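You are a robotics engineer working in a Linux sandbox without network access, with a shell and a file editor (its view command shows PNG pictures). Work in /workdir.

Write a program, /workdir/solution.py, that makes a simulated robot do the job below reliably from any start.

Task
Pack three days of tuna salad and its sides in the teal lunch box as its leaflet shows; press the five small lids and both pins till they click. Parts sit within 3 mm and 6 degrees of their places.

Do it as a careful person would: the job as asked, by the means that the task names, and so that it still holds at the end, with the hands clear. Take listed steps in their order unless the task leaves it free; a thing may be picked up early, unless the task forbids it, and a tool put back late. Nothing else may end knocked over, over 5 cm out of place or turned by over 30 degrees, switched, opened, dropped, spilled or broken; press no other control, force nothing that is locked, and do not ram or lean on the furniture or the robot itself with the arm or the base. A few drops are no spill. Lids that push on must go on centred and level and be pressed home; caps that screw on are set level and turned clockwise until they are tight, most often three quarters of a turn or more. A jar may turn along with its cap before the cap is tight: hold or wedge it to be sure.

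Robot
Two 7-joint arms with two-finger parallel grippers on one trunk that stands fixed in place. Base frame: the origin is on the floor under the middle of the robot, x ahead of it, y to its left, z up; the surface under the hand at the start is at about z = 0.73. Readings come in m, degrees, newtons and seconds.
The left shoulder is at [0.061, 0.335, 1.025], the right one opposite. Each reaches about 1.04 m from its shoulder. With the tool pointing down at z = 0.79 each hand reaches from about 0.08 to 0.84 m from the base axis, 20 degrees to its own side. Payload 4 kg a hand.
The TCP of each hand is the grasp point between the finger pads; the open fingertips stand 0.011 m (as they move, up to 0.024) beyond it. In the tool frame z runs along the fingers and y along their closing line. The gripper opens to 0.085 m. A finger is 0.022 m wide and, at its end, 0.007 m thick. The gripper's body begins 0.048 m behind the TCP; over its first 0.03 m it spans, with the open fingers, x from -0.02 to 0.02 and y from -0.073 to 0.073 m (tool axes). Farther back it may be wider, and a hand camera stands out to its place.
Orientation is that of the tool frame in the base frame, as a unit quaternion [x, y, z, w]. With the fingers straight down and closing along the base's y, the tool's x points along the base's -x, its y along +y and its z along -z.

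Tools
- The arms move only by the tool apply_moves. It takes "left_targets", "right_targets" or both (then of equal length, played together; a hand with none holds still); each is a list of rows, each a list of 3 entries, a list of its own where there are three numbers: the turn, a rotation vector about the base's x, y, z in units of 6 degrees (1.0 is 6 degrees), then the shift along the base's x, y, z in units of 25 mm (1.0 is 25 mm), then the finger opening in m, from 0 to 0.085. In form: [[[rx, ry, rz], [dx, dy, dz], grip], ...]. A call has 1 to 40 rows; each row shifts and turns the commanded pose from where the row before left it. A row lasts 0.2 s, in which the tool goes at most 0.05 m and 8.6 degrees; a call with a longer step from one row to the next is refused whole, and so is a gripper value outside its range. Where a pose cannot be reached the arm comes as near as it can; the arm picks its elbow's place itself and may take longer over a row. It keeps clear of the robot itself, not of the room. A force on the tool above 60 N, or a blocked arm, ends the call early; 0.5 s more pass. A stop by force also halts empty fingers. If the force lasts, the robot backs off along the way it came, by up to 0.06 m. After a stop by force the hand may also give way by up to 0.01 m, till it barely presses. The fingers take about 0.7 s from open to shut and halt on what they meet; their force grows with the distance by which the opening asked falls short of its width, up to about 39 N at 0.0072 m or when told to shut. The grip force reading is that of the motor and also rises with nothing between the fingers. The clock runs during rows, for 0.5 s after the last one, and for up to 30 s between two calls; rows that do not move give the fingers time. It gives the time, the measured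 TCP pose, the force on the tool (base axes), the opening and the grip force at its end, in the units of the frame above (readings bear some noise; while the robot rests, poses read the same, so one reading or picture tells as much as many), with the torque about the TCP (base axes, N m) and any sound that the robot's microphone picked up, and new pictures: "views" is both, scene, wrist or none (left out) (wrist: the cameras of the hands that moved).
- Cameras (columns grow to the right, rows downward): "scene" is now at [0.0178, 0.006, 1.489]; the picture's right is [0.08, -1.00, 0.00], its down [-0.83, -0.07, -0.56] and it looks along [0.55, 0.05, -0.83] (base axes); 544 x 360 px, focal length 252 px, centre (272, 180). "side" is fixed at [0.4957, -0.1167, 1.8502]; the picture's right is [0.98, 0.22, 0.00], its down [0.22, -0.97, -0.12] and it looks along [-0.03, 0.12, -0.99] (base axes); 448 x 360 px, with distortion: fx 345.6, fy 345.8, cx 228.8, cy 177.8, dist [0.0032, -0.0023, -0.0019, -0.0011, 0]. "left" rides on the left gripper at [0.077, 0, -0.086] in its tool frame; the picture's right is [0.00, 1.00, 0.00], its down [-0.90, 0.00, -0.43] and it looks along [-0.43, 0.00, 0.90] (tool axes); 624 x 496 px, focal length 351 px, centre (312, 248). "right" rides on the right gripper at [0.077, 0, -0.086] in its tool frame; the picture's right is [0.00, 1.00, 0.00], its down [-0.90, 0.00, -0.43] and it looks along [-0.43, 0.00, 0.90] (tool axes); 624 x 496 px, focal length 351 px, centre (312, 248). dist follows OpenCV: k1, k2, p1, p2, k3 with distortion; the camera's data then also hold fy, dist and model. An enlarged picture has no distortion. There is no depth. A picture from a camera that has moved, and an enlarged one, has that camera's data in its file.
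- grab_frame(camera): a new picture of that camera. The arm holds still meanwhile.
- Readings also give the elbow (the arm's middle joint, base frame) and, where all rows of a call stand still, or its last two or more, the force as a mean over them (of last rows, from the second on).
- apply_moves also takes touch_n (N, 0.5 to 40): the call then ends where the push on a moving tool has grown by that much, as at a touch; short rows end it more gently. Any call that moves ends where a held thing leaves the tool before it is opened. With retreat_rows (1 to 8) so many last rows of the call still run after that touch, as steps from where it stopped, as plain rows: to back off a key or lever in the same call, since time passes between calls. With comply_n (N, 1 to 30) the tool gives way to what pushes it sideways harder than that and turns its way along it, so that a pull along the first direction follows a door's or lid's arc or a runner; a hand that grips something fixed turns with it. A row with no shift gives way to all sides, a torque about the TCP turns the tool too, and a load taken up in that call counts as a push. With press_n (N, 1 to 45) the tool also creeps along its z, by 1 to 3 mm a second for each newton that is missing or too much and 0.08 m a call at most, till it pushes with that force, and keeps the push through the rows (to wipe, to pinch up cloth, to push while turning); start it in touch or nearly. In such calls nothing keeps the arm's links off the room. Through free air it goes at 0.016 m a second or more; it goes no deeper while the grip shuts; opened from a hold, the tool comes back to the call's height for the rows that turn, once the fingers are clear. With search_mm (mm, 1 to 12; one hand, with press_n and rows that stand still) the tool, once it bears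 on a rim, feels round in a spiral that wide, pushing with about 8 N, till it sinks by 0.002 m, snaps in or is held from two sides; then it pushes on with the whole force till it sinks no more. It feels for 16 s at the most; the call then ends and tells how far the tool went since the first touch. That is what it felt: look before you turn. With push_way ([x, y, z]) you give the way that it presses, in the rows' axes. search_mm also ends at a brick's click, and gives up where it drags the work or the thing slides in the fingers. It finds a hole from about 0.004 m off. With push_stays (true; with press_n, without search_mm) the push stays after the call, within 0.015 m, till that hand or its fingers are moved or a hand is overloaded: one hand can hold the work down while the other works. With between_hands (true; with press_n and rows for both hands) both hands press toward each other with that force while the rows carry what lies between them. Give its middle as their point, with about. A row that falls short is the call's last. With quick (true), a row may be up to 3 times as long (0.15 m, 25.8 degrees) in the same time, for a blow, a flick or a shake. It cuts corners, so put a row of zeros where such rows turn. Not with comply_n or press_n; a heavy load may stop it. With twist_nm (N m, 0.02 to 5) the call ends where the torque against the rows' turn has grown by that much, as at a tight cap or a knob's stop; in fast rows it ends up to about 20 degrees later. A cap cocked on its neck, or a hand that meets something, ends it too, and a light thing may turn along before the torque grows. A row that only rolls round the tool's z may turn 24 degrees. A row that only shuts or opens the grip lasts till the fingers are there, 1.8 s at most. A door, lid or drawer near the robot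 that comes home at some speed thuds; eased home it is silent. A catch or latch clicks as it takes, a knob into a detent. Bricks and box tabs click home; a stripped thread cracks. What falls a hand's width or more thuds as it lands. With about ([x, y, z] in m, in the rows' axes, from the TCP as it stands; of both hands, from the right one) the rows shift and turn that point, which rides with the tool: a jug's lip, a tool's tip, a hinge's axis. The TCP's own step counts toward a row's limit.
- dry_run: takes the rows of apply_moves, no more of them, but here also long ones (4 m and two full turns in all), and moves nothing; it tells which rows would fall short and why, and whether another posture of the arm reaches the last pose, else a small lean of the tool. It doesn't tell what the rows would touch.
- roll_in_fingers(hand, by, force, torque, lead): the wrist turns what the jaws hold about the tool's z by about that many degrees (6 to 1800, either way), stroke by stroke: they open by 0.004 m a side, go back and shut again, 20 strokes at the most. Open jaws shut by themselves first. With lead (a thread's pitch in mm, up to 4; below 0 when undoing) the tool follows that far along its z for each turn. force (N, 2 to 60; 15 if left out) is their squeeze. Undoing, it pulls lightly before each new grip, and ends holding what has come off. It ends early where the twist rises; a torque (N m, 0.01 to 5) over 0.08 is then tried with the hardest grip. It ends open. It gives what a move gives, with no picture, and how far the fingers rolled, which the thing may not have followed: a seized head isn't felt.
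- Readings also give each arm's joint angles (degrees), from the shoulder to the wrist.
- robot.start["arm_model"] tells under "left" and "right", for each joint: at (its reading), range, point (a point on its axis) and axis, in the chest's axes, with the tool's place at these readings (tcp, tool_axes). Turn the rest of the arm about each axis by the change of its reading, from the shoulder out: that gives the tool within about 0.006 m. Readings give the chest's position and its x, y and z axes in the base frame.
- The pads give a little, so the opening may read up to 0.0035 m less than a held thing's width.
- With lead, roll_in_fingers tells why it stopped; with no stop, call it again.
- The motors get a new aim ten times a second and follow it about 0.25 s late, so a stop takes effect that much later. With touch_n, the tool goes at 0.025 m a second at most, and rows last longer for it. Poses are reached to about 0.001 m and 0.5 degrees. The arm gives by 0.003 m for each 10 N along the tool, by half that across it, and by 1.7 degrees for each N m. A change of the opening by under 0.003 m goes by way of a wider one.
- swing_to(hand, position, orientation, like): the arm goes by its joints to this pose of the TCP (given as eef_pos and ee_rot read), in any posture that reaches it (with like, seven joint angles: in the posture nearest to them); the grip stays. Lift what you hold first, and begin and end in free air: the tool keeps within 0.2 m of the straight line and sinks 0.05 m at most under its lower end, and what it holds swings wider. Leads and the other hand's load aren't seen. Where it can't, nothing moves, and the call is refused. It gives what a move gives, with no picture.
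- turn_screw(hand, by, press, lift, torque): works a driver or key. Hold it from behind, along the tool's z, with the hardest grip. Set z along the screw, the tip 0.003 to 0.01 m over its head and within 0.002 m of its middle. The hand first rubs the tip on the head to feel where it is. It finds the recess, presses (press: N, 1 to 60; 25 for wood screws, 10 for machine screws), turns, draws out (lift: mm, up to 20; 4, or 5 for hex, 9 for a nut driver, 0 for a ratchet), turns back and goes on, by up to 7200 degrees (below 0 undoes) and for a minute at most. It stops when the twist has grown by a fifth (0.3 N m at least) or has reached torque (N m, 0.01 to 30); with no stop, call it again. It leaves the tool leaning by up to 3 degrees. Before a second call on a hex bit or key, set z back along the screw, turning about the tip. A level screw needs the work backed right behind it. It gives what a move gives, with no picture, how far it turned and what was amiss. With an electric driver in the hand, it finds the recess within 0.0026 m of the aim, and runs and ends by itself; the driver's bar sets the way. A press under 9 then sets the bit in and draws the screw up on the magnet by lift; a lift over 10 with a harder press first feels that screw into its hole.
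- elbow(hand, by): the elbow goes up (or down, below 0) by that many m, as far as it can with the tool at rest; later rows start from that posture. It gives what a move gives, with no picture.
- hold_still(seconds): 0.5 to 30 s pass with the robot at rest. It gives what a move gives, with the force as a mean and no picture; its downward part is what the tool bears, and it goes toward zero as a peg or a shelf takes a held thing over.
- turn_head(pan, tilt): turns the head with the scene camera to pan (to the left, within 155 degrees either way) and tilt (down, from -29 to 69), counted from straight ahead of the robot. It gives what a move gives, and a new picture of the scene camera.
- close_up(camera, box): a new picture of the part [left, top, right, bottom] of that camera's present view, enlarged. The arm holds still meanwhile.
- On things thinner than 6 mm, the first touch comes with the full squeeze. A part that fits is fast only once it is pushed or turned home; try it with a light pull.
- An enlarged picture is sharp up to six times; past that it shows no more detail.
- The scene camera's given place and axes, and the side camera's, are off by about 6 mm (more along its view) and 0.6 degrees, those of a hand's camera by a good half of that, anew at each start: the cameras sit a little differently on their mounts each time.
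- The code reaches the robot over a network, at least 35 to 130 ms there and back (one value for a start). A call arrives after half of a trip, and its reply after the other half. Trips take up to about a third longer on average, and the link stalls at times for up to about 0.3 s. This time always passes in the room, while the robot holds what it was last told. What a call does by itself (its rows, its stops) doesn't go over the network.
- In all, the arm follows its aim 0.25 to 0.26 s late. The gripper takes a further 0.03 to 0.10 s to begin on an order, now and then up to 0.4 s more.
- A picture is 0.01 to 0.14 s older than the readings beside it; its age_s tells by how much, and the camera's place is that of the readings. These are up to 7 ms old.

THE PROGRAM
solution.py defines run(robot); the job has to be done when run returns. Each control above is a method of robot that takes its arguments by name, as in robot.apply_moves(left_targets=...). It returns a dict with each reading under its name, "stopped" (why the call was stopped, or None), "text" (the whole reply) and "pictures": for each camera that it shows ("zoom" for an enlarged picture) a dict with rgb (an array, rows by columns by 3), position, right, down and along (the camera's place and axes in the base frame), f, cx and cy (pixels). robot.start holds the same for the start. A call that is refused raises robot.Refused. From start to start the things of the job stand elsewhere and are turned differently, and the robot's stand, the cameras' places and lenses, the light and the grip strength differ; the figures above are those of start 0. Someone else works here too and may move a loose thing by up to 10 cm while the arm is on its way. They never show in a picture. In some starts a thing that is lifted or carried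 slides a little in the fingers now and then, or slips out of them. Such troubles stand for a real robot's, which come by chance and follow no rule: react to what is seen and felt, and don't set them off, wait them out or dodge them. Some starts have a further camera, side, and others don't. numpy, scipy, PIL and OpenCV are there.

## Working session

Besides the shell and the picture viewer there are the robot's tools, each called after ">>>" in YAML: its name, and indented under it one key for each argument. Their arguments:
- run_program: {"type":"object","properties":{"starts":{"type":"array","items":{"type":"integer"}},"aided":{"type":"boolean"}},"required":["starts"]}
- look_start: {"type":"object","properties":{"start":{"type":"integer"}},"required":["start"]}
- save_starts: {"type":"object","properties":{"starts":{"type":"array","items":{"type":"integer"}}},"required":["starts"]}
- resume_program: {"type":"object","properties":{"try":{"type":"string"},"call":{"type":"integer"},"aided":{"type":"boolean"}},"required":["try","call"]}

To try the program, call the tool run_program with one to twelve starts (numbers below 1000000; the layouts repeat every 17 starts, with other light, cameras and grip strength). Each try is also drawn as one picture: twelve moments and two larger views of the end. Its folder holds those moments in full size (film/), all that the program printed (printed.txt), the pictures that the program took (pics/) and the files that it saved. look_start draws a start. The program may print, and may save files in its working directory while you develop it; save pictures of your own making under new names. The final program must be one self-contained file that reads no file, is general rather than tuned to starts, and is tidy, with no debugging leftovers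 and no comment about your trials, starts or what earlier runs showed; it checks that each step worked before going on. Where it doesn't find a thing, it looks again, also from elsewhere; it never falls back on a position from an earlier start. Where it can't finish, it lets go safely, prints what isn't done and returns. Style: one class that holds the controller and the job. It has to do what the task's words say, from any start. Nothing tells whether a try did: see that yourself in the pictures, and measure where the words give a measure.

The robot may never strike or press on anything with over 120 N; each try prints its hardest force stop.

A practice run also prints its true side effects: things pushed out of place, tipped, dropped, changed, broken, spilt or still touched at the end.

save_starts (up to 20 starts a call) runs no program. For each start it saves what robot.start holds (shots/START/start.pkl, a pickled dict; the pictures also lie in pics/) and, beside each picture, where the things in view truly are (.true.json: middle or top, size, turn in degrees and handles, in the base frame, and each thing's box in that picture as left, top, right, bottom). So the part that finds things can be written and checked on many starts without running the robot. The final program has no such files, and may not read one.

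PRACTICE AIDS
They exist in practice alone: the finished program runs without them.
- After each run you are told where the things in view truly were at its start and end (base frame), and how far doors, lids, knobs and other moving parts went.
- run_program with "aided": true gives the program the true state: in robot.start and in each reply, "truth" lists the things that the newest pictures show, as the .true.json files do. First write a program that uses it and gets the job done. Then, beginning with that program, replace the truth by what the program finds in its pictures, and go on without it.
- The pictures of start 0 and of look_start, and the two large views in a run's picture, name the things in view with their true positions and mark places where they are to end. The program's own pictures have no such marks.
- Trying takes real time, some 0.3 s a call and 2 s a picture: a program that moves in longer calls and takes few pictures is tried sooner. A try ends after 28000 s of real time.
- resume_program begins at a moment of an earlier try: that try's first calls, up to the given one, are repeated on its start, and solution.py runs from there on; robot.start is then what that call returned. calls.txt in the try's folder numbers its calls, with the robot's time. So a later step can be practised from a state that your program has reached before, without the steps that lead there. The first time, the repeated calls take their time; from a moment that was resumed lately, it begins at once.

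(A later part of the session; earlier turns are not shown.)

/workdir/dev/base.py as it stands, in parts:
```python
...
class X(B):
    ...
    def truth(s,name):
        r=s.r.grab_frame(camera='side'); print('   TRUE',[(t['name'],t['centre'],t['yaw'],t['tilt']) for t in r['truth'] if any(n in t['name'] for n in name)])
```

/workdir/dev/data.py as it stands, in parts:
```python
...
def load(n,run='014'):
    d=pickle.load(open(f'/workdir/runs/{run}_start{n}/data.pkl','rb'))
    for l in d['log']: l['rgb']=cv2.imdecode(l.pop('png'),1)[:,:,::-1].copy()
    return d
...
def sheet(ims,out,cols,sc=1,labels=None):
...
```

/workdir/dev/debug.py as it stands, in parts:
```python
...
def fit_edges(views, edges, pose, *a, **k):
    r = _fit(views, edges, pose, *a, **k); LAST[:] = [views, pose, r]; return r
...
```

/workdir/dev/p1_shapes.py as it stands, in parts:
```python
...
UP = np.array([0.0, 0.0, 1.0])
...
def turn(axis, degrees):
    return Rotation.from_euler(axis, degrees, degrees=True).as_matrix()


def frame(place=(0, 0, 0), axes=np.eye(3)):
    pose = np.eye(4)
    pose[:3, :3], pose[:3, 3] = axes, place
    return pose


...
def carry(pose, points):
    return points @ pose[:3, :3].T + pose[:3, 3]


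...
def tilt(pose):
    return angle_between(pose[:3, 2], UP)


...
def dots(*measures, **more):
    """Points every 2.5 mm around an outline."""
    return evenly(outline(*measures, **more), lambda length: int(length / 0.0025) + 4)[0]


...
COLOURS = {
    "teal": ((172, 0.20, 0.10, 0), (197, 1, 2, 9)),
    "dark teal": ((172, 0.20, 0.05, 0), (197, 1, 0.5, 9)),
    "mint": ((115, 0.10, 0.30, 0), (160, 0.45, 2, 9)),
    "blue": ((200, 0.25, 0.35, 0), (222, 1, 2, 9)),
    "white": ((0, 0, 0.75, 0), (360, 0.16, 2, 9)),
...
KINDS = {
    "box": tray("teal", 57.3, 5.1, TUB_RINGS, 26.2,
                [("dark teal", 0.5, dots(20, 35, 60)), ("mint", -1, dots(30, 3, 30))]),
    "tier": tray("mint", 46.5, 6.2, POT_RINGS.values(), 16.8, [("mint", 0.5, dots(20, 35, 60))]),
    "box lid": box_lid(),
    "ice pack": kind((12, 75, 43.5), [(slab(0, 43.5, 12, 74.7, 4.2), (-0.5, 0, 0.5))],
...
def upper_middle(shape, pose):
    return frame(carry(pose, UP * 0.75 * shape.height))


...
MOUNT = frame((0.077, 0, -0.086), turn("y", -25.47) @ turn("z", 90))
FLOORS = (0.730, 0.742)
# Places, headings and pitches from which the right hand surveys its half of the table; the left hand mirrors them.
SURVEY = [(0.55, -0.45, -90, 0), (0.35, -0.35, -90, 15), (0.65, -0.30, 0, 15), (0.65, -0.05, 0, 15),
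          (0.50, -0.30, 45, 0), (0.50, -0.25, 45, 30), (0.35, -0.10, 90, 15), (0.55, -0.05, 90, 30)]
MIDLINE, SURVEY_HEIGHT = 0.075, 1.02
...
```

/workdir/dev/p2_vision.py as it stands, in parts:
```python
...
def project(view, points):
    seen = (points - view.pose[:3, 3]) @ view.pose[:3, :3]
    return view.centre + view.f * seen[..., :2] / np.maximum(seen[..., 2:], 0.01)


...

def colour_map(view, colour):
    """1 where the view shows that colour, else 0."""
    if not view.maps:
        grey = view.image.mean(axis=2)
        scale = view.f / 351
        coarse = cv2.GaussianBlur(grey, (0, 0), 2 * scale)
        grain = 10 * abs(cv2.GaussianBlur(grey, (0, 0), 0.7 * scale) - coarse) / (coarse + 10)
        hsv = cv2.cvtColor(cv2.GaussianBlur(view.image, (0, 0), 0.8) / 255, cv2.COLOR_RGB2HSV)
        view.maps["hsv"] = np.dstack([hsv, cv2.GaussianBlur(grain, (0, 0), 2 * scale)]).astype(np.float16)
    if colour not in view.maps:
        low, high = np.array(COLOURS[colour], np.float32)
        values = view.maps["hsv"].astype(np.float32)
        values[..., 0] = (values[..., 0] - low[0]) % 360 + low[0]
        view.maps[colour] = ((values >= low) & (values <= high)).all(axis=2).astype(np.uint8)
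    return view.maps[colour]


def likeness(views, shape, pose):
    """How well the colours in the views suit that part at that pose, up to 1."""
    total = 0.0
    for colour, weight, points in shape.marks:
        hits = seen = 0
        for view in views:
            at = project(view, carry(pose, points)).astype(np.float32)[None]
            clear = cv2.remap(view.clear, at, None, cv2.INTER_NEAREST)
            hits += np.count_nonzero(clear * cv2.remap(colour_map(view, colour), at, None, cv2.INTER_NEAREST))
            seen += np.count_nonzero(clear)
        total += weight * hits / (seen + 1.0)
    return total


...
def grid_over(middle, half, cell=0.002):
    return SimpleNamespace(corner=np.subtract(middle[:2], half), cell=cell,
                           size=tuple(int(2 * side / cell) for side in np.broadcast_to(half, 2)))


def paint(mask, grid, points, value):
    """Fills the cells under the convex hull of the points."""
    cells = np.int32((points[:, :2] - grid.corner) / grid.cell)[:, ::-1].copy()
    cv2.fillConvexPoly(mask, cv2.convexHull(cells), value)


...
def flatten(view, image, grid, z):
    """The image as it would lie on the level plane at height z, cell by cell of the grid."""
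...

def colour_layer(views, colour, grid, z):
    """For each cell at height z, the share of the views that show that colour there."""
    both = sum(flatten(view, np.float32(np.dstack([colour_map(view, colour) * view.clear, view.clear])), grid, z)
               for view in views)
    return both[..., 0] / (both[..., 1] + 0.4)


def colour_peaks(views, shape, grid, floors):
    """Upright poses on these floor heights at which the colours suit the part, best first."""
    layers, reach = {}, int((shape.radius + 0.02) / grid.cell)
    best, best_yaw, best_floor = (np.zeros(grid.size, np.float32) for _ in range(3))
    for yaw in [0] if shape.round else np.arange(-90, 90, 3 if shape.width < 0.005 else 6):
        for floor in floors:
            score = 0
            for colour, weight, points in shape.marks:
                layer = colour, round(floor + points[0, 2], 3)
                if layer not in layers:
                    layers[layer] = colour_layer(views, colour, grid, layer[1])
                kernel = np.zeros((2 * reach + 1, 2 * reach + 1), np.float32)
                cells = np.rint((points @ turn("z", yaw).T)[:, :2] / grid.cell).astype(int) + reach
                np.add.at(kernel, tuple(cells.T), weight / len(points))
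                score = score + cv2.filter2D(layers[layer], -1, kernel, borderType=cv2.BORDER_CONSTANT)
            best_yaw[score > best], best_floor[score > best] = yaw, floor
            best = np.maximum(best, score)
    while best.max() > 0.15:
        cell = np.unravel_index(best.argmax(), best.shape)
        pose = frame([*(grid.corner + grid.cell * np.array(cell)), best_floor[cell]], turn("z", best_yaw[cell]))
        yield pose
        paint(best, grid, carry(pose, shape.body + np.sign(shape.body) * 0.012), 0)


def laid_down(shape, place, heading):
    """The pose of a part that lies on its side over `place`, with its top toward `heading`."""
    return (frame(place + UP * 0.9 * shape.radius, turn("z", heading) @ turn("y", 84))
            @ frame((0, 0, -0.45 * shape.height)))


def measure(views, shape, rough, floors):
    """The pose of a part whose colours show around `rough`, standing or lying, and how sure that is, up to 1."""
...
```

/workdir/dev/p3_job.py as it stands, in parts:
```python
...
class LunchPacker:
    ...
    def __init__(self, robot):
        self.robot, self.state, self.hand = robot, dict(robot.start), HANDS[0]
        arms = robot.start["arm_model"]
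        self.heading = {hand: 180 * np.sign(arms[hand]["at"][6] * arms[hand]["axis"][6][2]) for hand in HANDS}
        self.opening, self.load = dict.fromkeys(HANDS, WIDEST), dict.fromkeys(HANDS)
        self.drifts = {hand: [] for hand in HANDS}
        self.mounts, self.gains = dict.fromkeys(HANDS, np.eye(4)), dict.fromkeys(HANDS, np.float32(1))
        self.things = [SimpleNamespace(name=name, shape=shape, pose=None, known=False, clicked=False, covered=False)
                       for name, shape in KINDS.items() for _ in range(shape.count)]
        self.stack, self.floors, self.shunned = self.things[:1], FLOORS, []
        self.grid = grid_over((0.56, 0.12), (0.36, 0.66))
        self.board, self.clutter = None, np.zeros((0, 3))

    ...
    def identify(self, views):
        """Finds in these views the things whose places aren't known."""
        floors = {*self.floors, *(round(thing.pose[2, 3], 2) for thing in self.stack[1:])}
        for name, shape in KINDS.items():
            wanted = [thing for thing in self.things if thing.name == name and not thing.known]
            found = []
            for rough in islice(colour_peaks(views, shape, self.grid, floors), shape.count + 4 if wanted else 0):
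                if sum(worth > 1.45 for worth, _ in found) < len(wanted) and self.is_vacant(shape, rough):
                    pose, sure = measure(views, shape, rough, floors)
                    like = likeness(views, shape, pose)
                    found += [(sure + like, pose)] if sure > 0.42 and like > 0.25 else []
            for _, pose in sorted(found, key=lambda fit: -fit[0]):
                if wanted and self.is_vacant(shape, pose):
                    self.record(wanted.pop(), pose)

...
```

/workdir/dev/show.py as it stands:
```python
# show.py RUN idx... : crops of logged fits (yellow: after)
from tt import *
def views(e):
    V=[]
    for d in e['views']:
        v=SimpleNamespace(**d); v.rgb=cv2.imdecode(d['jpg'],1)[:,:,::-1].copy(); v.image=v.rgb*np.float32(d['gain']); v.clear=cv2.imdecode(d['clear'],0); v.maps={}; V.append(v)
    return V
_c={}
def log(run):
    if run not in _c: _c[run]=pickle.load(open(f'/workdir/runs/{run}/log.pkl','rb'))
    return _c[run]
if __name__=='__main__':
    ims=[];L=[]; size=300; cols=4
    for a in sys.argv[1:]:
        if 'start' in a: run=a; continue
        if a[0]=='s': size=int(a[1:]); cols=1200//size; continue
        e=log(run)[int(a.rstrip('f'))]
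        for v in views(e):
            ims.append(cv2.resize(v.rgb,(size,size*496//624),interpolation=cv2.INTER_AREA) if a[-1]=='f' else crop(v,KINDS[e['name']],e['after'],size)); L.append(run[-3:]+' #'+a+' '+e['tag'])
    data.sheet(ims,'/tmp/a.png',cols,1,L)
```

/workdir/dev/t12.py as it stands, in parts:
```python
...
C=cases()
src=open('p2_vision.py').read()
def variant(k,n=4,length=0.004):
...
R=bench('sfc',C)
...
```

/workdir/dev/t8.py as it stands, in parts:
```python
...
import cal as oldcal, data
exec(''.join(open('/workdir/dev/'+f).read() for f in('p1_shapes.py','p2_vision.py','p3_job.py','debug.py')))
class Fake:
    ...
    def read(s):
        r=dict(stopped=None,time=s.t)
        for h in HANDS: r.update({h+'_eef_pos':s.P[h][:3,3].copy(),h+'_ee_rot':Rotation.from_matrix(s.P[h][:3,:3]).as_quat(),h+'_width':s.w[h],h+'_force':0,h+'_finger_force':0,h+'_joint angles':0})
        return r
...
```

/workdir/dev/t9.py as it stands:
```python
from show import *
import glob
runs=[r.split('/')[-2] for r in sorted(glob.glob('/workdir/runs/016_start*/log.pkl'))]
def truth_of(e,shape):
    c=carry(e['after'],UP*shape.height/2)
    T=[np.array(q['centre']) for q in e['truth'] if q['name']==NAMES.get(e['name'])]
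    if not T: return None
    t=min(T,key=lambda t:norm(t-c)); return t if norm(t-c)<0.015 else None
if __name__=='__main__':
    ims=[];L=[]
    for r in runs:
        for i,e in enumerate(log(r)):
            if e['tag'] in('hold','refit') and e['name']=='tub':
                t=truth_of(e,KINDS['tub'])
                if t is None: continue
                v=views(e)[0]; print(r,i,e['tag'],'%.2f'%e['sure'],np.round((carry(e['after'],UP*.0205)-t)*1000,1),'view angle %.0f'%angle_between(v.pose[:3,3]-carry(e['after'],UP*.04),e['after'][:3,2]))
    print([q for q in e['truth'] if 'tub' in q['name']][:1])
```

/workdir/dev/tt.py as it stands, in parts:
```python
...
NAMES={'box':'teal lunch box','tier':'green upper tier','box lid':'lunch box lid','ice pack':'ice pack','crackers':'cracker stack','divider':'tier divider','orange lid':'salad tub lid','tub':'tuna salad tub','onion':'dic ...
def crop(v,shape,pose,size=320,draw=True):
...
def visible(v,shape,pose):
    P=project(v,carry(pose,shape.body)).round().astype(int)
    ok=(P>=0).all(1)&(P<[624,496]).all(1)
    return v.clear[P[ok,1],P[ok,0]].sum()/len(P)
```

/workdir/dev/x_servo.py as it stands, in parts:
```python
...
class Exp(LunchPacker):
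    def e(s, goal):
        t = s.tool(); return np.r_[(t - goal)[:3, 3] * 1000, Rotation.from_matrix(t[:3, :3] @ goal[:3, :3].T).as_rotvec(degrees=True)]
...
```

View /tmp/a.png

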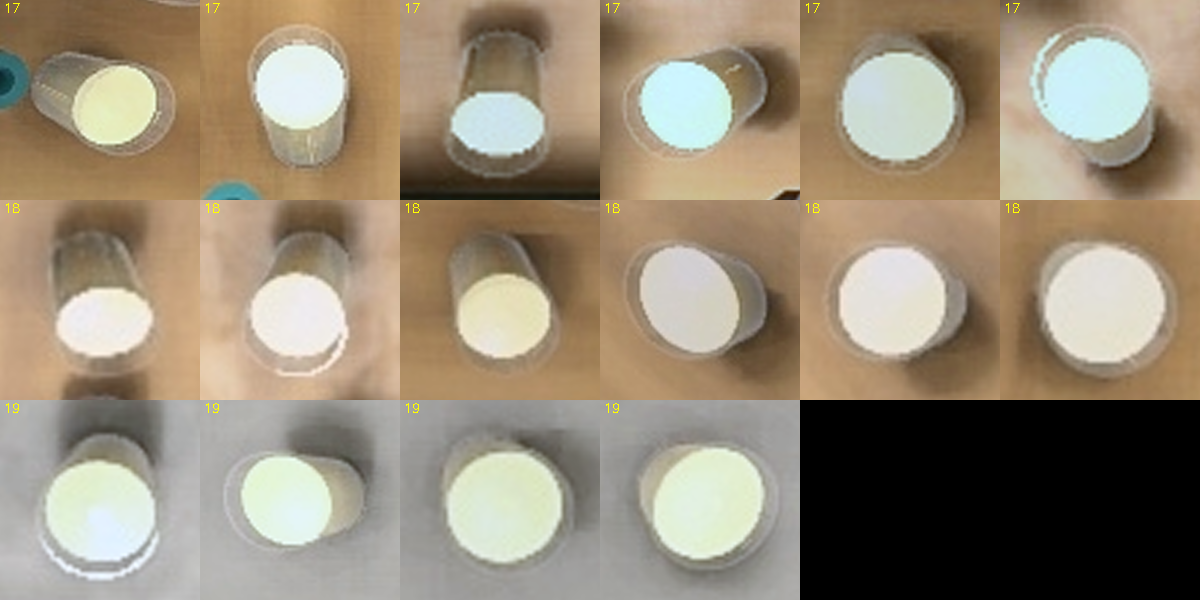

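```bash
cd /workdir/dev; python3 - <<'EOF'
s=open('p2_vision.py').read()
old=s[s.index('def colour_map(view, colour):'):s.index('def likeness')]
new='''def colour_map(view, colour):
    """1 where the view shows that colour, else 0."""
    if not view.maps:
        grey = view.image.mean(axis=2)
        coarse = cv2.GaussianBlur(grey, (0, 0), 2)
        grain = 10 * abs(cv2.GaussianBlur(grey, (0, 0), 0.7) - coarse) / (coarse + 10)
        hsv = cv2.cvtColor(cv2.GaussianBlur(view.image, (0, 0), 0.8) / 255, cv2.COLOR_RGB2HSV)
        view.maps["hsv"] = np.int16(np.dstack([hsv, cv2.GaussianBlur(grain, (0, 0), 2)]) * 50)
    if colour not in view.maps:
        low, high = np.array(COLOURS[colour]) * 50.0
        view.maps[colour] = 1 & np.bitwise_or(*(cv2.inRange(view.maps["hsv"], low + lap, high + lap)
                                                for lap in (0, np.array([360 * 50, 0, 0, 0]))))
    return view.maps[colour]


'''
s=s.replace(old,new)
old=s[s.index('def colour_layer'):s.index('def laid_down')]
new='''def colour_layer(views, colour, grid, z):
    """For each cell at height z, the share of the views that show that colour there."""
    shown = sum(flatten(view, 15 * colour_map(view, colour) * view.clear, grid, z) / np.float32(15) for view in views)
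    return shown / (sum(flatten(view, view.clear, grid, z) for view in views) + np.float32(0.4))


def colour_peaks(views, shape, floors):
    """Upright poses on these floor heights at which the colours suit the part, best first."""
    thin = min(np.ptp(shape.body, axis=0)) < 0.005
    grid = grid_over(*TABLE, cell=0.004 if shape.radius > 0.04 and not thin else 0.002)
    layers, reach = {}, int((shape.radius + 0.02) / grid.cell)
    best, best_yaw, best_floor = (np.zeros(grid.size, np.float32) for _ in range(3))
    for yaw in [0] if shape.round else np.arange(-90, 90, 3 if thin else 6):
        for floor in floors:
            kernels = {}
            for colour, weight, points in shape.marks:
                layer = colour, round(floor + points[0, 2], 3)
                if layer not in layers:
                    layers[layer] = colour_layer(views, colour, grid, layer[1])
                kernel = kernels.setdefault(layer, np.zeros((2 * reach + 1, 2 * reach + 1), np.float32))
                cells = np.rint((points @ turn("z", yaw).T)[:, :2] / grid.cell).astype(int) + reach
                np.add.at(kernel, tuple(cells.T), weight / len(points))
            score = sum(cv2.filter2D(layers[layer], -1, kernel, borderType=cv2.BORDER_CONSTANT)
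                        for layer, kernel in kernels.items())
            best_yaw[score > best], best_floor[score > best] = yaw, floor
            best = np.maximum(best, score)
    while best.max() > 0.15:
        cell = np.unravel_index(best.argmax(), best.shape)
        pose = frame([*(grid.corner + grid.cell * np.array(cell)), best_floor[cell]], turn("z", best_yaw[cell]))
        yield pose
        paint(best, grid, carry(pose, shape.body + np.sign(shape.body) * 0.012), 0)


'''
s=s.replace(old,new)
open('p2_vision.py','w').write(s)
s=open('p1_shapes.py').read()
s=s.replace('FLOORS = (0.730, 0.742)\n','FLOORS = (0.730, 0.742)\n# The middle and the half sizes of the area that is searched.\nTABLE = (0.56, 0.12), (0.36, 0.66)\n')
open('p1_shapes.py','w').write(s)
s=open('p3_job.py').read()
s=s.replace('grid_over((0.56, 0.12), (0.36, 0.66))','grid_over(*TABLE)').replace('colour_peaks(views, shape, self.grid, floors)','colour_peaks(views, shape, floors)')
open('p3_job.py','w').write(s)
s=open('t14.py').read()
s=s.replace("elif d and min(d)>0.002:","elif d and min(d)>0.002 and not(th.name=='orange lid' and min(d)>0.05):")
open('t14.py','w').write(s)
EOF
OMP_NUM_THREADS=1 PROF=1 python3 t14.py 016_start17 | cut -c1-160 | head -16;  OMP_NUM_THREADS=1 python3 t14.py
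```

```text
016_start17 43s med 0.72 p(0.402,-0.070,0.745,t0) p(0.402,-0.120,0.744,t0) r(0.483,-0.089,0.742,t0) r(0.474,-0.222,0.742,t0)
Mon Dec 21 21:32:41 2026    /tmp/prof

         4546930 function calls (4546918 primitive calls) in 44.000 seconds

   Ordered by: internal time
   List reduced from 335 to 12 due to restriction <12>

   ncalls  tottime  percall  cumtime  percall filename:lineno(function)
    14898    7.119    0.000   25.070    0.002 <string>:420(edge_profiles)
      742    6.109    0.008    6.109    0.008 {filter2D}
      155    4.451    0.029   31.176    0.201 <string>:441(fit_edges)
     1408    3.766    0.003    3.766    0.003 {warpPerspective}
   117583    2.637    0.000    2.637    0.000 {method 'reduce' of 'numpy.ufunc' objects}
    32676    2.553    0.000    2.553    0.000 {remap}
    46614    2.026    0.000    2.026    0.000 <string>:372(project)
014_start1 26s med 0.56 p(0.352,-0.019,0.744,t0) p(0.352,0.030,0.744,t0) r(0.318,-0.164,0.740,t32) r(0.323,-0.087,0.742,t0)
014_start2 25s med 0.56 OFF divider 2.3 [0.39  0.123 0.766] p(0.731,0.644,0.742,t8) p(0.402,-0.119,0.744,t0) r(0.368,-0.205,0.740,t31) r(0.387,-0.359,0.730,t0)
014_start4 30s med 0.54 p(0.452,-0.120,0.744,t0) p(0.452,-0.070,0.745,t0) r(0.419,-0.196,0.739,t26) r(0.489,-0.245,0.742,t0)
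014_start5 31s med 0.64 p(0.441,-0.014,0.744,t0) p(0.776,0.687,0.748,t11) r(0.506,-0.103,0.742,t0) r(0.442,-0.329,0.730,t0)
014_start6 29s med 0.57 OFF divider 2.9 [0.38  0.183 0.765] p(0.399,-0.059,0.745,t0) p(0.398,-0.009,0.743,t0) r(0.366,-0.138,0.743,t18) r(0.479,-0.141,0.742,t0)
014_start8 29s med 0.75 p(0.442,-0.059,0.744,t0) p(0.442,-0.108,0.744,t0) r(0.579,-0.244,0.742,t0) r(0.448,-0.181,0.742,t0)
014_start9 31s med 0.48 OFF divider 403.6 [0.628 0.576 0.746] OFF divider 2.6 [0.389 0.223 0.766] p(0.402,-0.020,0.743,t0) p(0.402,0.030,0.744,t0) r(0.370,-0.191,0.741,t35) r(0.460,-0.032,0.742,t0)
014_start10 29s med 0.57 OFF box lid 4.9 [0.352 0.515 0.758] p(0.301,0.079,0.744,t0) p(0.302,0.031,0.745,t0) r(0.266,-0.169,0.736,t19) r(0.459,-0.247,0.730,t0)
014_start13 27s med 0.56 OFF divider 344.7 [0.643 0.545 0.759] p(0.352,0.078,0.744,t0) p(0.352,0.128,0.745,t0) r(0.541,-0.172,0.730,t0) r(0.458,-0.198,0.730,t0)
014_start15 30s med 0.69 p(0.404,-0.077,0.746,t0) p(0.403,-0.027,0.745,t0) r(0.514,-0.265,0.742,t0) r(0.409,-0.224,0.742,t0)
016_start17 30s med 0.72 p(0.402,-0.070,0.745,t0) p(0.402,-0.120,0.744,t0) r(0.483,-0.089,0.742,t0) r(0.474,-0.222,0.742,t0)
016_start18 30s med 0.41 p(0.352,0.030,0.744,t0) p(0.352,-0.020,0.743,t0) r(0.317,-0.164,0.739,t14) r(0.323,-0.087,0.742,t0)
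016_start19 33s med 0.51 p(0.402,-0.070,0.745,t0) p(0.402,-0.120,0.745,t0) r(0.367,-0.206,0.739,t24) r(0.386,-0.360,0.730,t0)
016_start21 29s med 0.42 p(0.452,-0.070,0.745,t0) p(0.452,-0.120,0.744,t0) r(0.419,-0.196,0.740,t34) r(0.489,-0.245,0.742,t0)
016_start22 34s med 0.56 MISSING pin p(0.442,-0.064,0.745,t0) r(0.506,-0.103,0.742,t0) r(0.442,-0.329,0.730,t0)
016_start23 35s med 0.71 p(0.398,-0.009,0.744,t0) p(0.399,-0.059,0.744,t0) r(0.370,-0.139,0.742,t37) r(0.479,-0.141,0.742,t0)
016_start25 37s med 0.61 MISSING pin p(0.442,-0.108,0.744,t0) r(0.579,-0.244,0.742,t0) r(0.449,-0.181,0.742,t0)
016_start27 36s med 0.33 p(0.302,0.030,0.744,t0) p(0.302,0.080,0.745,t0) r(0.266,-0.169,0.736,t19) r(0.459,-0.247,0.730,t0)
```

```bash
cd /workdir/dev; cat > t15.py <<'EOF'
from t14 import *
from tt import crop,visible
name=sys.argv[1]; shape=KINDS[name]; ims=[];L=[]
for run in [r for r in RUNS if any(a in r+'$' for a in sys.argv[2:])]:
    V=survey_views(run); print(run)
    for k,rough in enumerate(islice(colour_peaks(V,shape,set(FLOORS)),6)):
        pose,sure=measure(V,shape,rough,set(FLOORS)); like=likeness(V,shape,pose); W=[v for v in V if visible(v,shape,pose)>.8]
        print('  ',np.round(rough[:3,3],3),'like0 %.2f'%likeness(V,shape,rough),'->',np.round(pose[:3,3],3),'t%.0f sure %.2f like %.2f n %d'%(tilt(pose),sure,like,len(W)))
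        if k<3 and W:
            for v in W[:2]+W[-1:]: ims.append(crop(v,shape,pose,200)); L.append('%s %d'%(run[-2:],k))
data.sheet(ims[:36],'/tmp/a.png',6,1,L[:36])
EOF
python3 t15.py pin 016_start22 016_start25 014_start2$ 014_start5$
```

```text
014_start2
   [0.722 0.65  0.742] like0 0.96 -> [0.731 0.644 0.742] t8 sure 0.49 like 0.80 n 1
   [ 0.404 -0.122  0.742] like0 0.77 -> [ 0.402 -0.119  0.744] t1 sure 0.70 like 0.65 n 3
   [ 0.706 -0.436  0.742] like0 0.91 -> [ 0.712 -0.468  0.746] t84 sure 0.34 like -0.11 n 1
   [ 0.404 -0.072  0.742] like0 0.69 -> [ 0.403 -0.069  0.745] t0 sure 0.62 like 0.45 n 2
   [ 0.7   -0.486  0.742] like0 0.94 -> [ 0.714 -0.474  0.745] t15 sure 0.36 like 0.77 n 1
   [ 0.678 -0.532  0.742] like0 0.62 -> [ 0.64  -0.542  0.747] t85 sure 0.38 like -0.04 n 1
014_start5
   [ 0.444 -0.066  0.742] like0 0.79 -> [ 0.442 -0.064  0.745] t0 sure 0.59 like 0.55 n 5
   [ 0.442 -0.016  0.742] like0 0.79 -> [ 0.442 -0.014  0.744] t1 sure 0.56 like 0.68 n 4
   [0.762 0.69  0.742] like0 0.96 -> [0.776 0.687 0.748] t11 sure 0.47 like 0.78 n 1
   [ 0.846 -0.048  0.742] like0 0.81 -> [ 0.816 -0.04   0.745] t86 sure 0.38 like -0.00 n 2
   [ 0.754 -0.458  0.73 ] like0 0.78 -> [ 0.718 -0.457  0.735] t86 sure 0.33 like -0.15 n 1
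   [ 0.812 -0.348  0.73 ] like0 0.71 -> [ 0.812 -0.352  0.744] t6 sure 0.36 like -0.17 n 2
016_start22
   [ 0.81  -0.496  0.742] like0 0.88 -> [ 0.84  -0.514  0.743] t86 sure 0.25 like 0.60 n 2
   [0.204 0.056 0.73 ] like0 0.20 -> [0.242 0.05  0.738] t84 sure 0.18 like -0.26 n 2
   [0.21  0.478 0.742] like0 0.68 -> [0.21  0.485 0.743] t5 sure 0.18 like 0.67 n 1
   [ 0.444 -0.066  0.742] like0 0.61 -> [ 0.442 -0.064  0.745] t0 sure 0.60 like 0.36 n 5
   [ 0.796 -0.53   0.742] like0 0.58 -> [ 0.761 -0.533  0.753] t87 sure 0.41 like 0.38 n 1
   [ 0.204 -0.146  0.73 ] like0 0.25 -> [ 0.188 -0.144  0.744] t23 sure 0.25 like 0.07 n 2
016_start25
   [ 0.442 -0.112  0.742] like0 0.81 -> [ 0.442 -0.109  0.744] t0 sure 0.62 like 0.63 n 5
   [ 0.744 -0.536  0.742] like0 0.67 -> [ 0.775 -0.544  0.742] t86 sure 0.31 like 0.03 n 2
   [0.204 0.056 0.73 ] like0 0.33 -> [0.239 0.051 0.734] t85 sure 0.19 like -0.30 n 2
   [ 0.804 -0.536  0.742] like0 0.81 -> [ 0.798 -0.512  0.743] t84 sure 0.24 like 0.23 n 2
   [0.212 0.482 0.742] like0 0.73 -> [0.211 0.485 0.743] t4 sure 0.18 like 0.70 n 1
   [ 0.778 -0.446  0.73 ] like0 0.74 -> [ 0.777 -0.457  0.745] t9 sure 0.25 like 0.33 n 2
```

View /tmp/a.png

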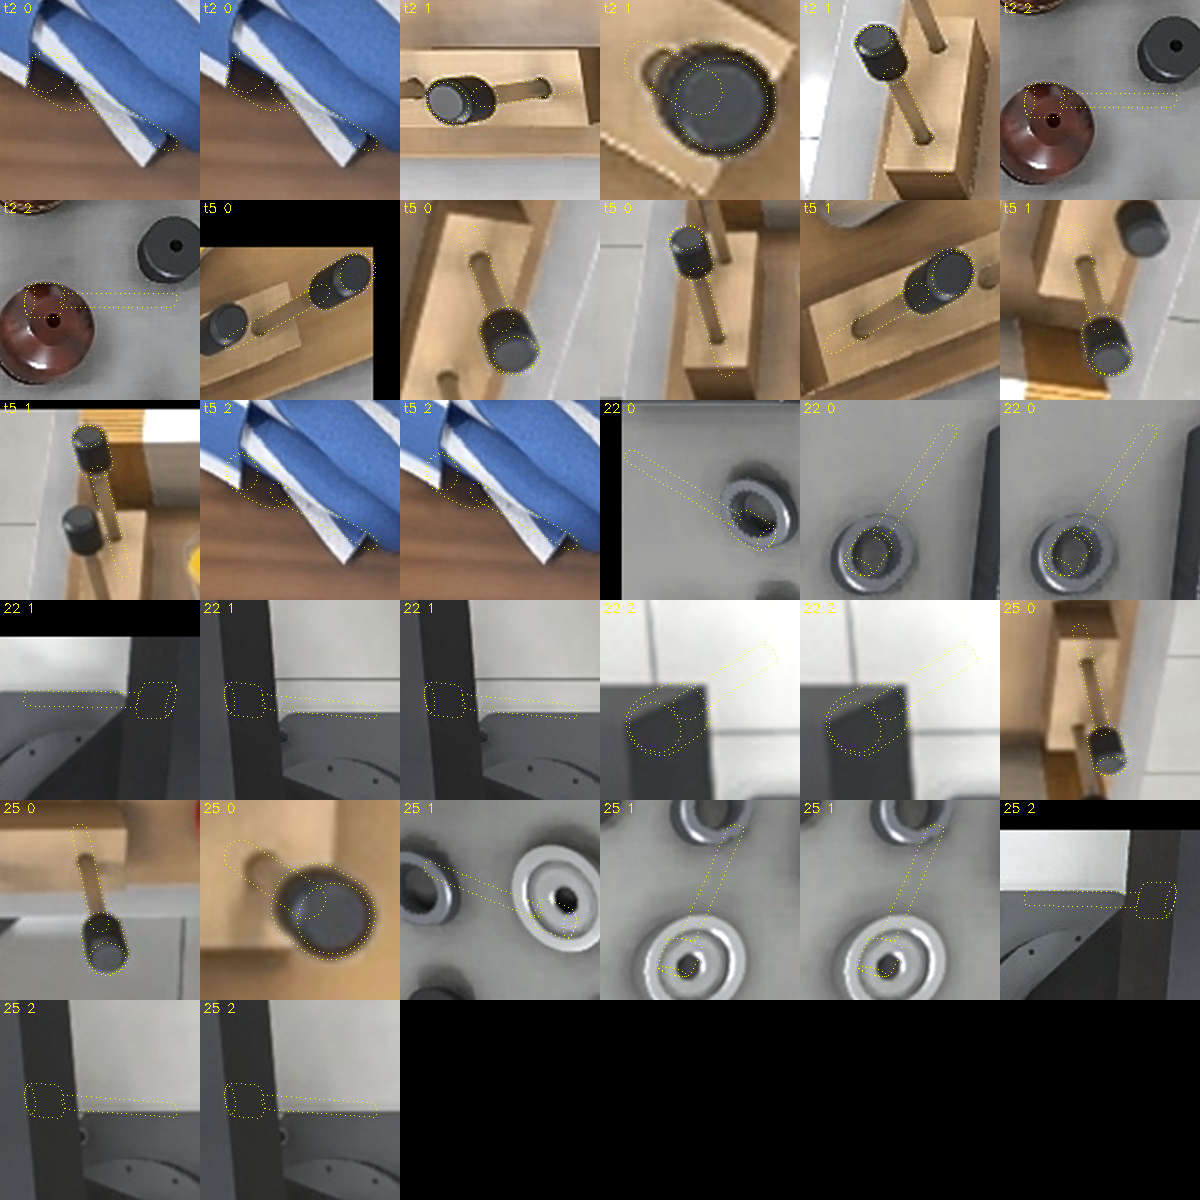

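```bash
cd /workdir/dev; cat > /tmp/s.py <<'EOF'
from t14 import *
from tt import crop,visible
def nv(V,c):
    n=0
    for v in V:
        x,y=project(v,c).round().astype(int); n+=0<=x<624 and 0<=y<496 and v.clear[y,x]
    return int(n)
V=survey_views('016_start18')
print('    ',' '.join('%4d'%(y*100) for y in np.arange(.75,-.56,-.05)))
for x in np.arange(.9,.19,-.05): print('%.2f'%x,' '.join('%4d'%nv(V,np.array([x,y,.77])) for y in np.arange(.75,-.56,-.05)))
P=np.array([q['centre'] for n in range(17) for q in truth(n) if q['name'] in NAMES.values()]); print(P.min(0),P.max(0))
print(sorted({(nv(V,p),*np.round(p[:2],2).tolist()) for p in P})[:14])
for run in RUNS[10:]:
    V=survey_views(run); e=pickle.load(open(f'/workdir/runs/{run}/log.pkl','rb'))[0]; o=[]
    for nm,p in e['after']:
        if nm=='pin' and p is not None:
            for v in V:
                if visible(v,KINDS['pin'],p)>.95:
                    colour_map(v,'black'); Q=project(v,carry(p,KINDS['pin'].marks[0][2])).round().astype(int); R=project(v,carry(p,dots(38,1))).round().astype(int)
                    o.append(np.r_[np.percentile(v.maps['hsv'][Q[:,1],Q[:,0],1:3]/50,80,axis=0),np.median(v.maps['hsv'][R[:,1],R[:,0],:3]/50,axis=0)])
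    o=np.array(o); print(run,'head S,V',np.percentile(o[:,:2],[50,90],axis=0).T.round(2).tolist(),'shank',np.percentile(o[:,2:],[25,75],axis=0).T.round(2).tolist())
EOF
PYTHONPATH=. python3 /tmp/s.py
```

```text
Traceback (most recent call last):
  File "/tmp/s.py", line 1, in <module>
    from t14 import *
  File "/workdir/dev/t14.py", line 2, in <module>
    import data
  File "/workdir/dev/data.py", line 1, in <module>
    import pickle,glob,cv2,numpy as np
ModuleNotFoundError: No module named 'cv2'
```

```bash
cd /workdir/dev; cp /tmp/s.py s_tmp.py; python3 s_tmp.py
```

```text
       75   70   64   59   54   49   44   39   34   29   24   19   14    9    4    0   -5  -10  -15  -20  -25  -30  -35  -40  -45  -50  -55
0.90    0    0    0    0    0    0    2    2    2    0    0    0    0    0    0    0    0    0    0    2    2    2    0    0    0    0    0
0.85    0    1    1    1    2    3    4    4    4    3    4    5    4    4    4    4    5    4    3    4    4    4    3    2    2    1    1
0.80    0    2    2    2    3    3    4    4    3    3    6    5    4    4    4    4    5    5    3    3    4    4    3    3    2    2    2
0.75    0    2    2    3    4    3    4    3    3    3    5    7    6    4    4    5    7    5    3    3    3    4    4    4    3    2    2
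0.70    1    2    3    4    4    5    4    3    5    4    6    6    7    4    4    6    7    6    4    4    3    4    5    4    4    4    2
0.65    2    3    4    4    5    6    6    6    7    6    8    8    7    5    5    7    8    8    6    6    6    6    6    5    5    5    3
0.60    2    4    4    4    4    6    6    7    7    6    8    8    8    8    8    7    8    8    6    5    7    6    5    4    4    4    4
0.55    2    4    3    3    4    6    6    4    5    5    7    8    9    7    7    7    8    8    5    5    6    6    6    4    3    4    4
0.50    1    3    3    4    5    7    6    4    5    8    8    9    8    7    7    7    8    7    7    4    4    7    6    5    4    3    3
0.45    0    3    3    4    5    6    6    6    8    8    8    6    7    7    8    6    6    7    7    7    6    6    5    5    4    3    3
0.40    1    3    3    4    4    6    6    6    8    7    7    6    6    7    7    4    6    5    4    5    4    5    4    3    3    3    3
0.35    1    3    3    3    3    4    5    4    3    3    6    5    5    5    5    4    5    5    3    3    4    5    3    3    3    3    3
0.30    1    3    3    3    3    4    4    5    3    3    6    4    5    4    4    4    4    5    4    3    5    4    3    3    3    3    3
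0.25    1    2    2    2    3    4    3    4    4    3    5    3    3    4    4    3    4    5    3    4    4    3    2    3    3    2    2
0.20    1    2    2    2    2    2    3    2    2    3    2    1    1    2    2    1    1    1    3    2    2    3    1    2    2    2    2
[ 0.29  -0.379  0.735] [0.792 0.575 0.771]
[(3, 0.31, -0.21), (3, 0.31, -0.16), (3, 0.32, -0.23), (3, 0.33, -0.2), (3, 0.34, 0.32), (3, 0.37, -0.19), (3, 0.38, -0.36), (3, 0.73, -0.24), (3, 0.73, -0.22), (3, 0.74, -0.18), (3, 0.74, -0.16), (3, 0.74, -0.15), (3, 0.75, -0.21), (3, 0.75, -0.16)]
016_start17 head S,V [[0.08, 0.19], [0.34, 0.41]] shank [[33.34, 34.65], [0.38, 0.43], [0.4, 0.58]]
016_start18 head S,V [[0.06, 0.1], [0.32, 0.41]] shank [[32.06, 32.96], [0.31, 0.41], [0.46, 0.58]]
016_start19 head S,V [[0.05, 0.14], [0.32, 0.37]] shank [[31.98, 34.2], [0.32, 0.43], [0.42, 0.54]]
016_start21 head S,V [[0.06, 0.09], [0.32, 0.38]] shank [[30.34, 31.95], [0.35, 0.43], [0.48, 0.54]]
016_start22 head S,V [[0.06, 0.08], [0.38, 0.42]] shank [[30.72, 32.28], [0.38, 0.4], [0.32, 0.52]]
016_start23 head S,V [[0.06, 0.09], [0.34, 0.38]] shank [[33.49, 81.7], [0.29, 0.4], [0.46, 0.54]]
016_start25 head S,V [[0.06, 0.1], [0.34, 0.38]] shank [[31.43, 33.06], [0.38, 0.4], [0.52, 0.53]]
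016_start27 head S,V [[0.07, 0.09], [0.28, 0.42]] shank [[31.33, 32.54], [0.4, 0.44], [0.5, 0.57]]
```

```bash
cd /workdir/dev; cat > s_tmp.py <<'EOF'
from t14 import *
from tt import crop,visible
import itertools
ims=[];L=[]
for run,name,xy in [('014_start1','red lid',(.318,-.164)),('016_start18','red lid',(.318,-.164)),('014_start2','red lid',(.368,-.205)),('016_start19','red lid',(.368,-.205)),('014_start4','red lid',(.419,-.196)),('016_start21','red lid',(.419,-.196)),('014_start6','red lid',(.368,-.138)),('016_start23','red lid',(.368,-.138)),('014_start9','red lid',(.37,-.191)),('016_start27','red lid',(.266,-.169)),('016_start17','orange lid',(.513,-.339)),('016_start19','orange lid',(.732,-.241)),('016_start18','tub',(.686,-.066)),('016_start25','tub',(.775,-.18))]:
    V=survey_views(run); shape=KINDS[name]
    rough=min(islice(colour_peaks(V,shape,set(FLOORS)),4),key=lambda p:norm(p[:2,3]-xy)); pose,sure=measure(V,shape,rough,set(FLOORS))
    W=[v for v in V if visible(v,shape,pose)>.3]; s='%s %s n%d old t%.0f %.2f'%(run,name,len(W),tilt(pose),sure)
    p2=pose
    for k in range(2):
        p2,s2=fit_edges(W,shape.edges,p2,(2,2,2,8,8,0),upper_middle(shape,p2),(.5,.31,.25)); s+=' again t%.0f %.2f'%(tilt(p2),s2)
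    mid=upper_middle(shape,pose)
    fits=[fit_edges(W,shape.edges,mid@frame(axes=turn('z',h)@turn('y',28))@frame(-UP*.75*shape.height),(3,3,3,8,8,0),mid) for h in range(0,360,60)]
    p3,s3=max(fits,key=lambda f:f[1]); print(s,'| multi t%.0f %.2f'%(tilt(p3),s3),np.round(p3[:3,3],4),np.round(p3[:2,2],2),sorted([round(f[1],2) for f in fits])[::-1])
    for v in W[:1]+W[-1:]: ims.append(crop(v,shape,p3,200)); L.append(run[-2:])
data.sheet(ims[:36],'/tmp/a.png',6,1,L[:36])
EOF
python3 s_tmp.py
```

```text
014_start1 red lid n4 old t32 0.90 again t32 0.90 again t32 0.90 | multi t32 0.90 [ 0.3179 -0.1642  0.7402] [-0.53  0.01] [0.9, 0.73, 0.52, 0.51, 0.49, 0.48]
016_start18 red lid n3 old t14 0.62 again t32 0.90 again t32 0.90 | multi t32 0.90 [ 0.3178 -0.1645  0.7401] [-0.53  0.01] [0.9, 0.85, 0.57, 0.55, 0.54, 0.52]
014_start2 red lid n4 old t31 0.92 again t31 0.92 again t31 0.92 | multi t31 0.92 [ 0.3676 -0.2053  0.7399] [-0.51  0.  ] [0.92, 0.92, 0.91, 0.61, 0.59, 0.59]
016_start19 red lid n4 old t24 0.75 again t30 0.90 again t31 0.90 | multi t30 0.91 [ 0.3674 -0.2056  0.74  ] [-0.51 -0.  ] [0.91, 0.9, 0.9, 0.6, 0.59, 0.57]
014_start4 red lid n6 old t26 0.71 again t33 0.89 again t33 0.89 | multi t33 0.89 [ 0.4188 -0.1962  0.7407] [-0.55  0.01] [0.89, 0.72, 0.55, 0.52, 0.51, 0.49]
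016_start21 red lid n8 old t34 0.89 again t34 0.90 again t34 0.90 | multi t34 0.90 [ 0.4185 -0.1957  0.7399] [-0.55  0.  ] [0.9, 0.89, 0.84, 0.51, 0.49, 0.48]
014_start6 red lid n4 old t18 0.56 again t37 0.91 again t37 0.91 | multi t37 0.91 [ 0.3696 -0.1387  0.7414] [-0.6  -0.01] [0.91, 0.6, 0.56, 0.5, 0.49, 0.48]
016_start23 red lid n8 old t37 0.86 again t37 0.86 again t37 0.87 | multi t37 0.86 [ 0.3696 -0.1387  0.742 ] [-0.6  -0.01] [0.86, 0.65, 0.55, 0.53, 0.52, 0.51]
014_start9 red lid n4 old t35 0.91 again t35 0.91 again t35 0.90 | multi t35 0.91 [ 0.3695 -0.1907  0.741 ] [-0.57 -0.  ] [0.91, 0.91, 0.9, 0.53, 0.52, 0.48]
016_start27 red lid n3 old t19 0.90 again t19 0.90 again t20 0.89 | multi t20 0.90 [ 0.2658 -0.1694  0.7359] [-0.25 -0.22] [0.9, 0.9, 0.9, 0.61, 0.58, 0.54]
016_start17 orange lid n7 old t13 0.85 again t13 0.86 again t13 0.85 | multi t13 0.86 [ 0.5127 -0.3377  0.7357] [-0.   -0.23] [0.86, 0.85, 0.85, 0.85, 0.85, 0.57]
016_start19 orange lid n3 old t14 0.87 again t14 0.89 again t14 0.89 | multi t14 0.89 [ 0.7312 -0.2418  0.7365] [ 0.23 -0.  ] [0.89, 0.89, 0.89, 0.88, 0.59, 0.59]
016_start18 tub n7 old t16 0.74 again t16 0.74 again t16 0.74 | multi t16 0.75 [ 0.6802 -0.0664  0.7368] [ 0.27 -0.  ] [0.75, 0.75, 0.74, 0.46, 0.43, 0.41]
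016_start25 tub n3 old t17 0.68 again t17 0.68 again t17 0.68 | multi t17 0.68 [ 0.7691 -0.1807  0.7366] [ 0.29 -0.  ] [0.68, 0.68, 0.68, 0.41, 0.38, 0.35]
```

View /tmp/a.png

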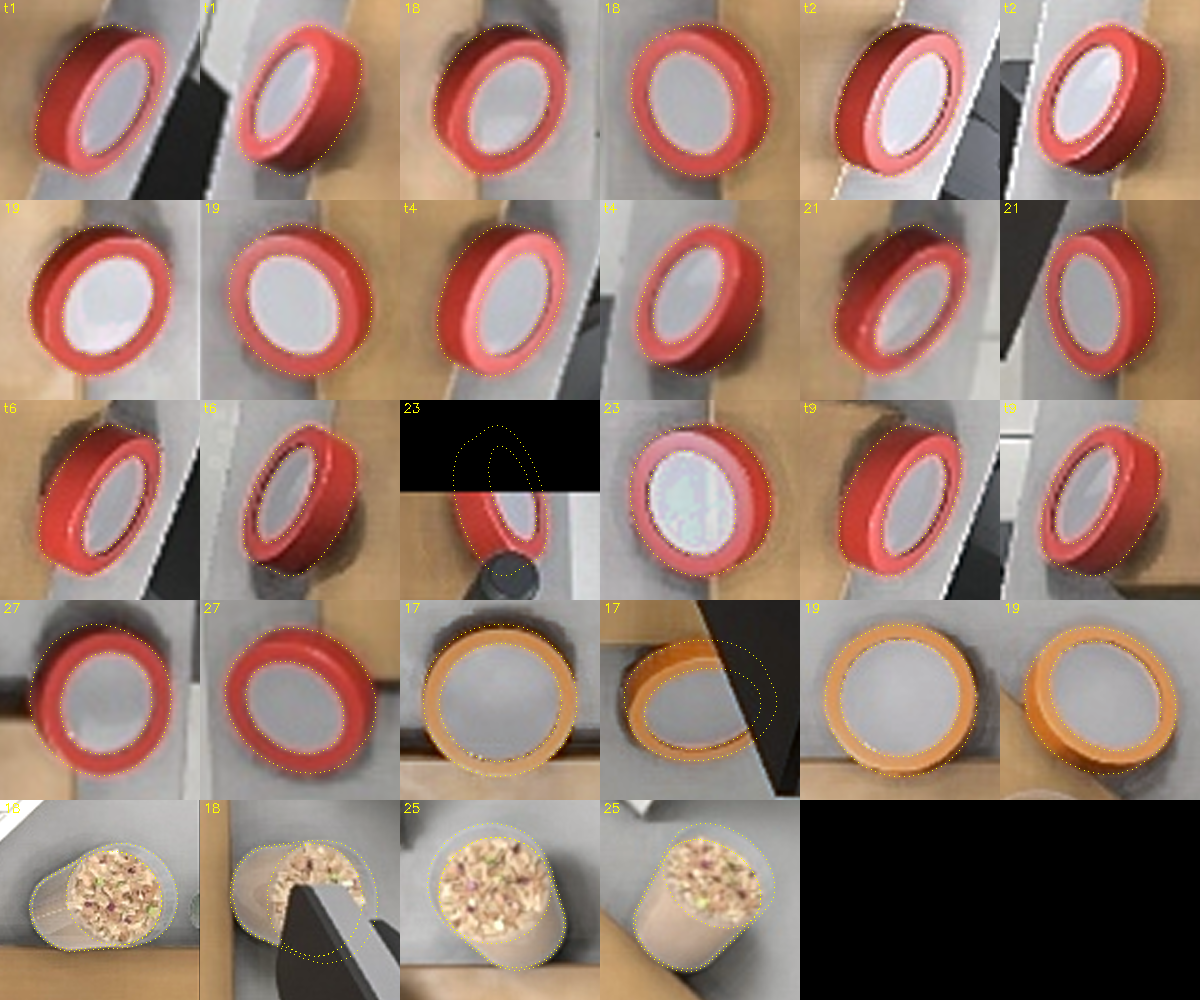

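```bash
cd /workdir/dev
cat > s_tmp.py <<'EOF'
from t9 import *
ims=[]
for r in runs:
    e=[e for e in log(r) if e['tag']=='map']
    if not e: continue
    e=e[0]; g=grid_over(*TABLE); im=np.zeros((*g.size,3),np.uint8); im[e['board']>0]=(60,50,30)
    for n,p in e['things']: paint(im,g,carry(p,KINDS[n].body),(110,110,110))
    c=np.int32((e['clutter'][:,:2]-g.corner)/g.cell+.5); col=cv2.applyColorMap(np.uint8(np.clip((e['clutter'][:,2]-.74)/.26,0,1)*255)[None],cv2.COLORMAP_JET)[0,:,::-1]
    im[c[:,0],c[:,1]]=col; ims.append(im[::-1,::-1].copy())
data.sheet(ims,'/tmp/a.png',2,1,['']*len(ims))
EOF
python3 s_tmp.py
```

```text
(no output)
```

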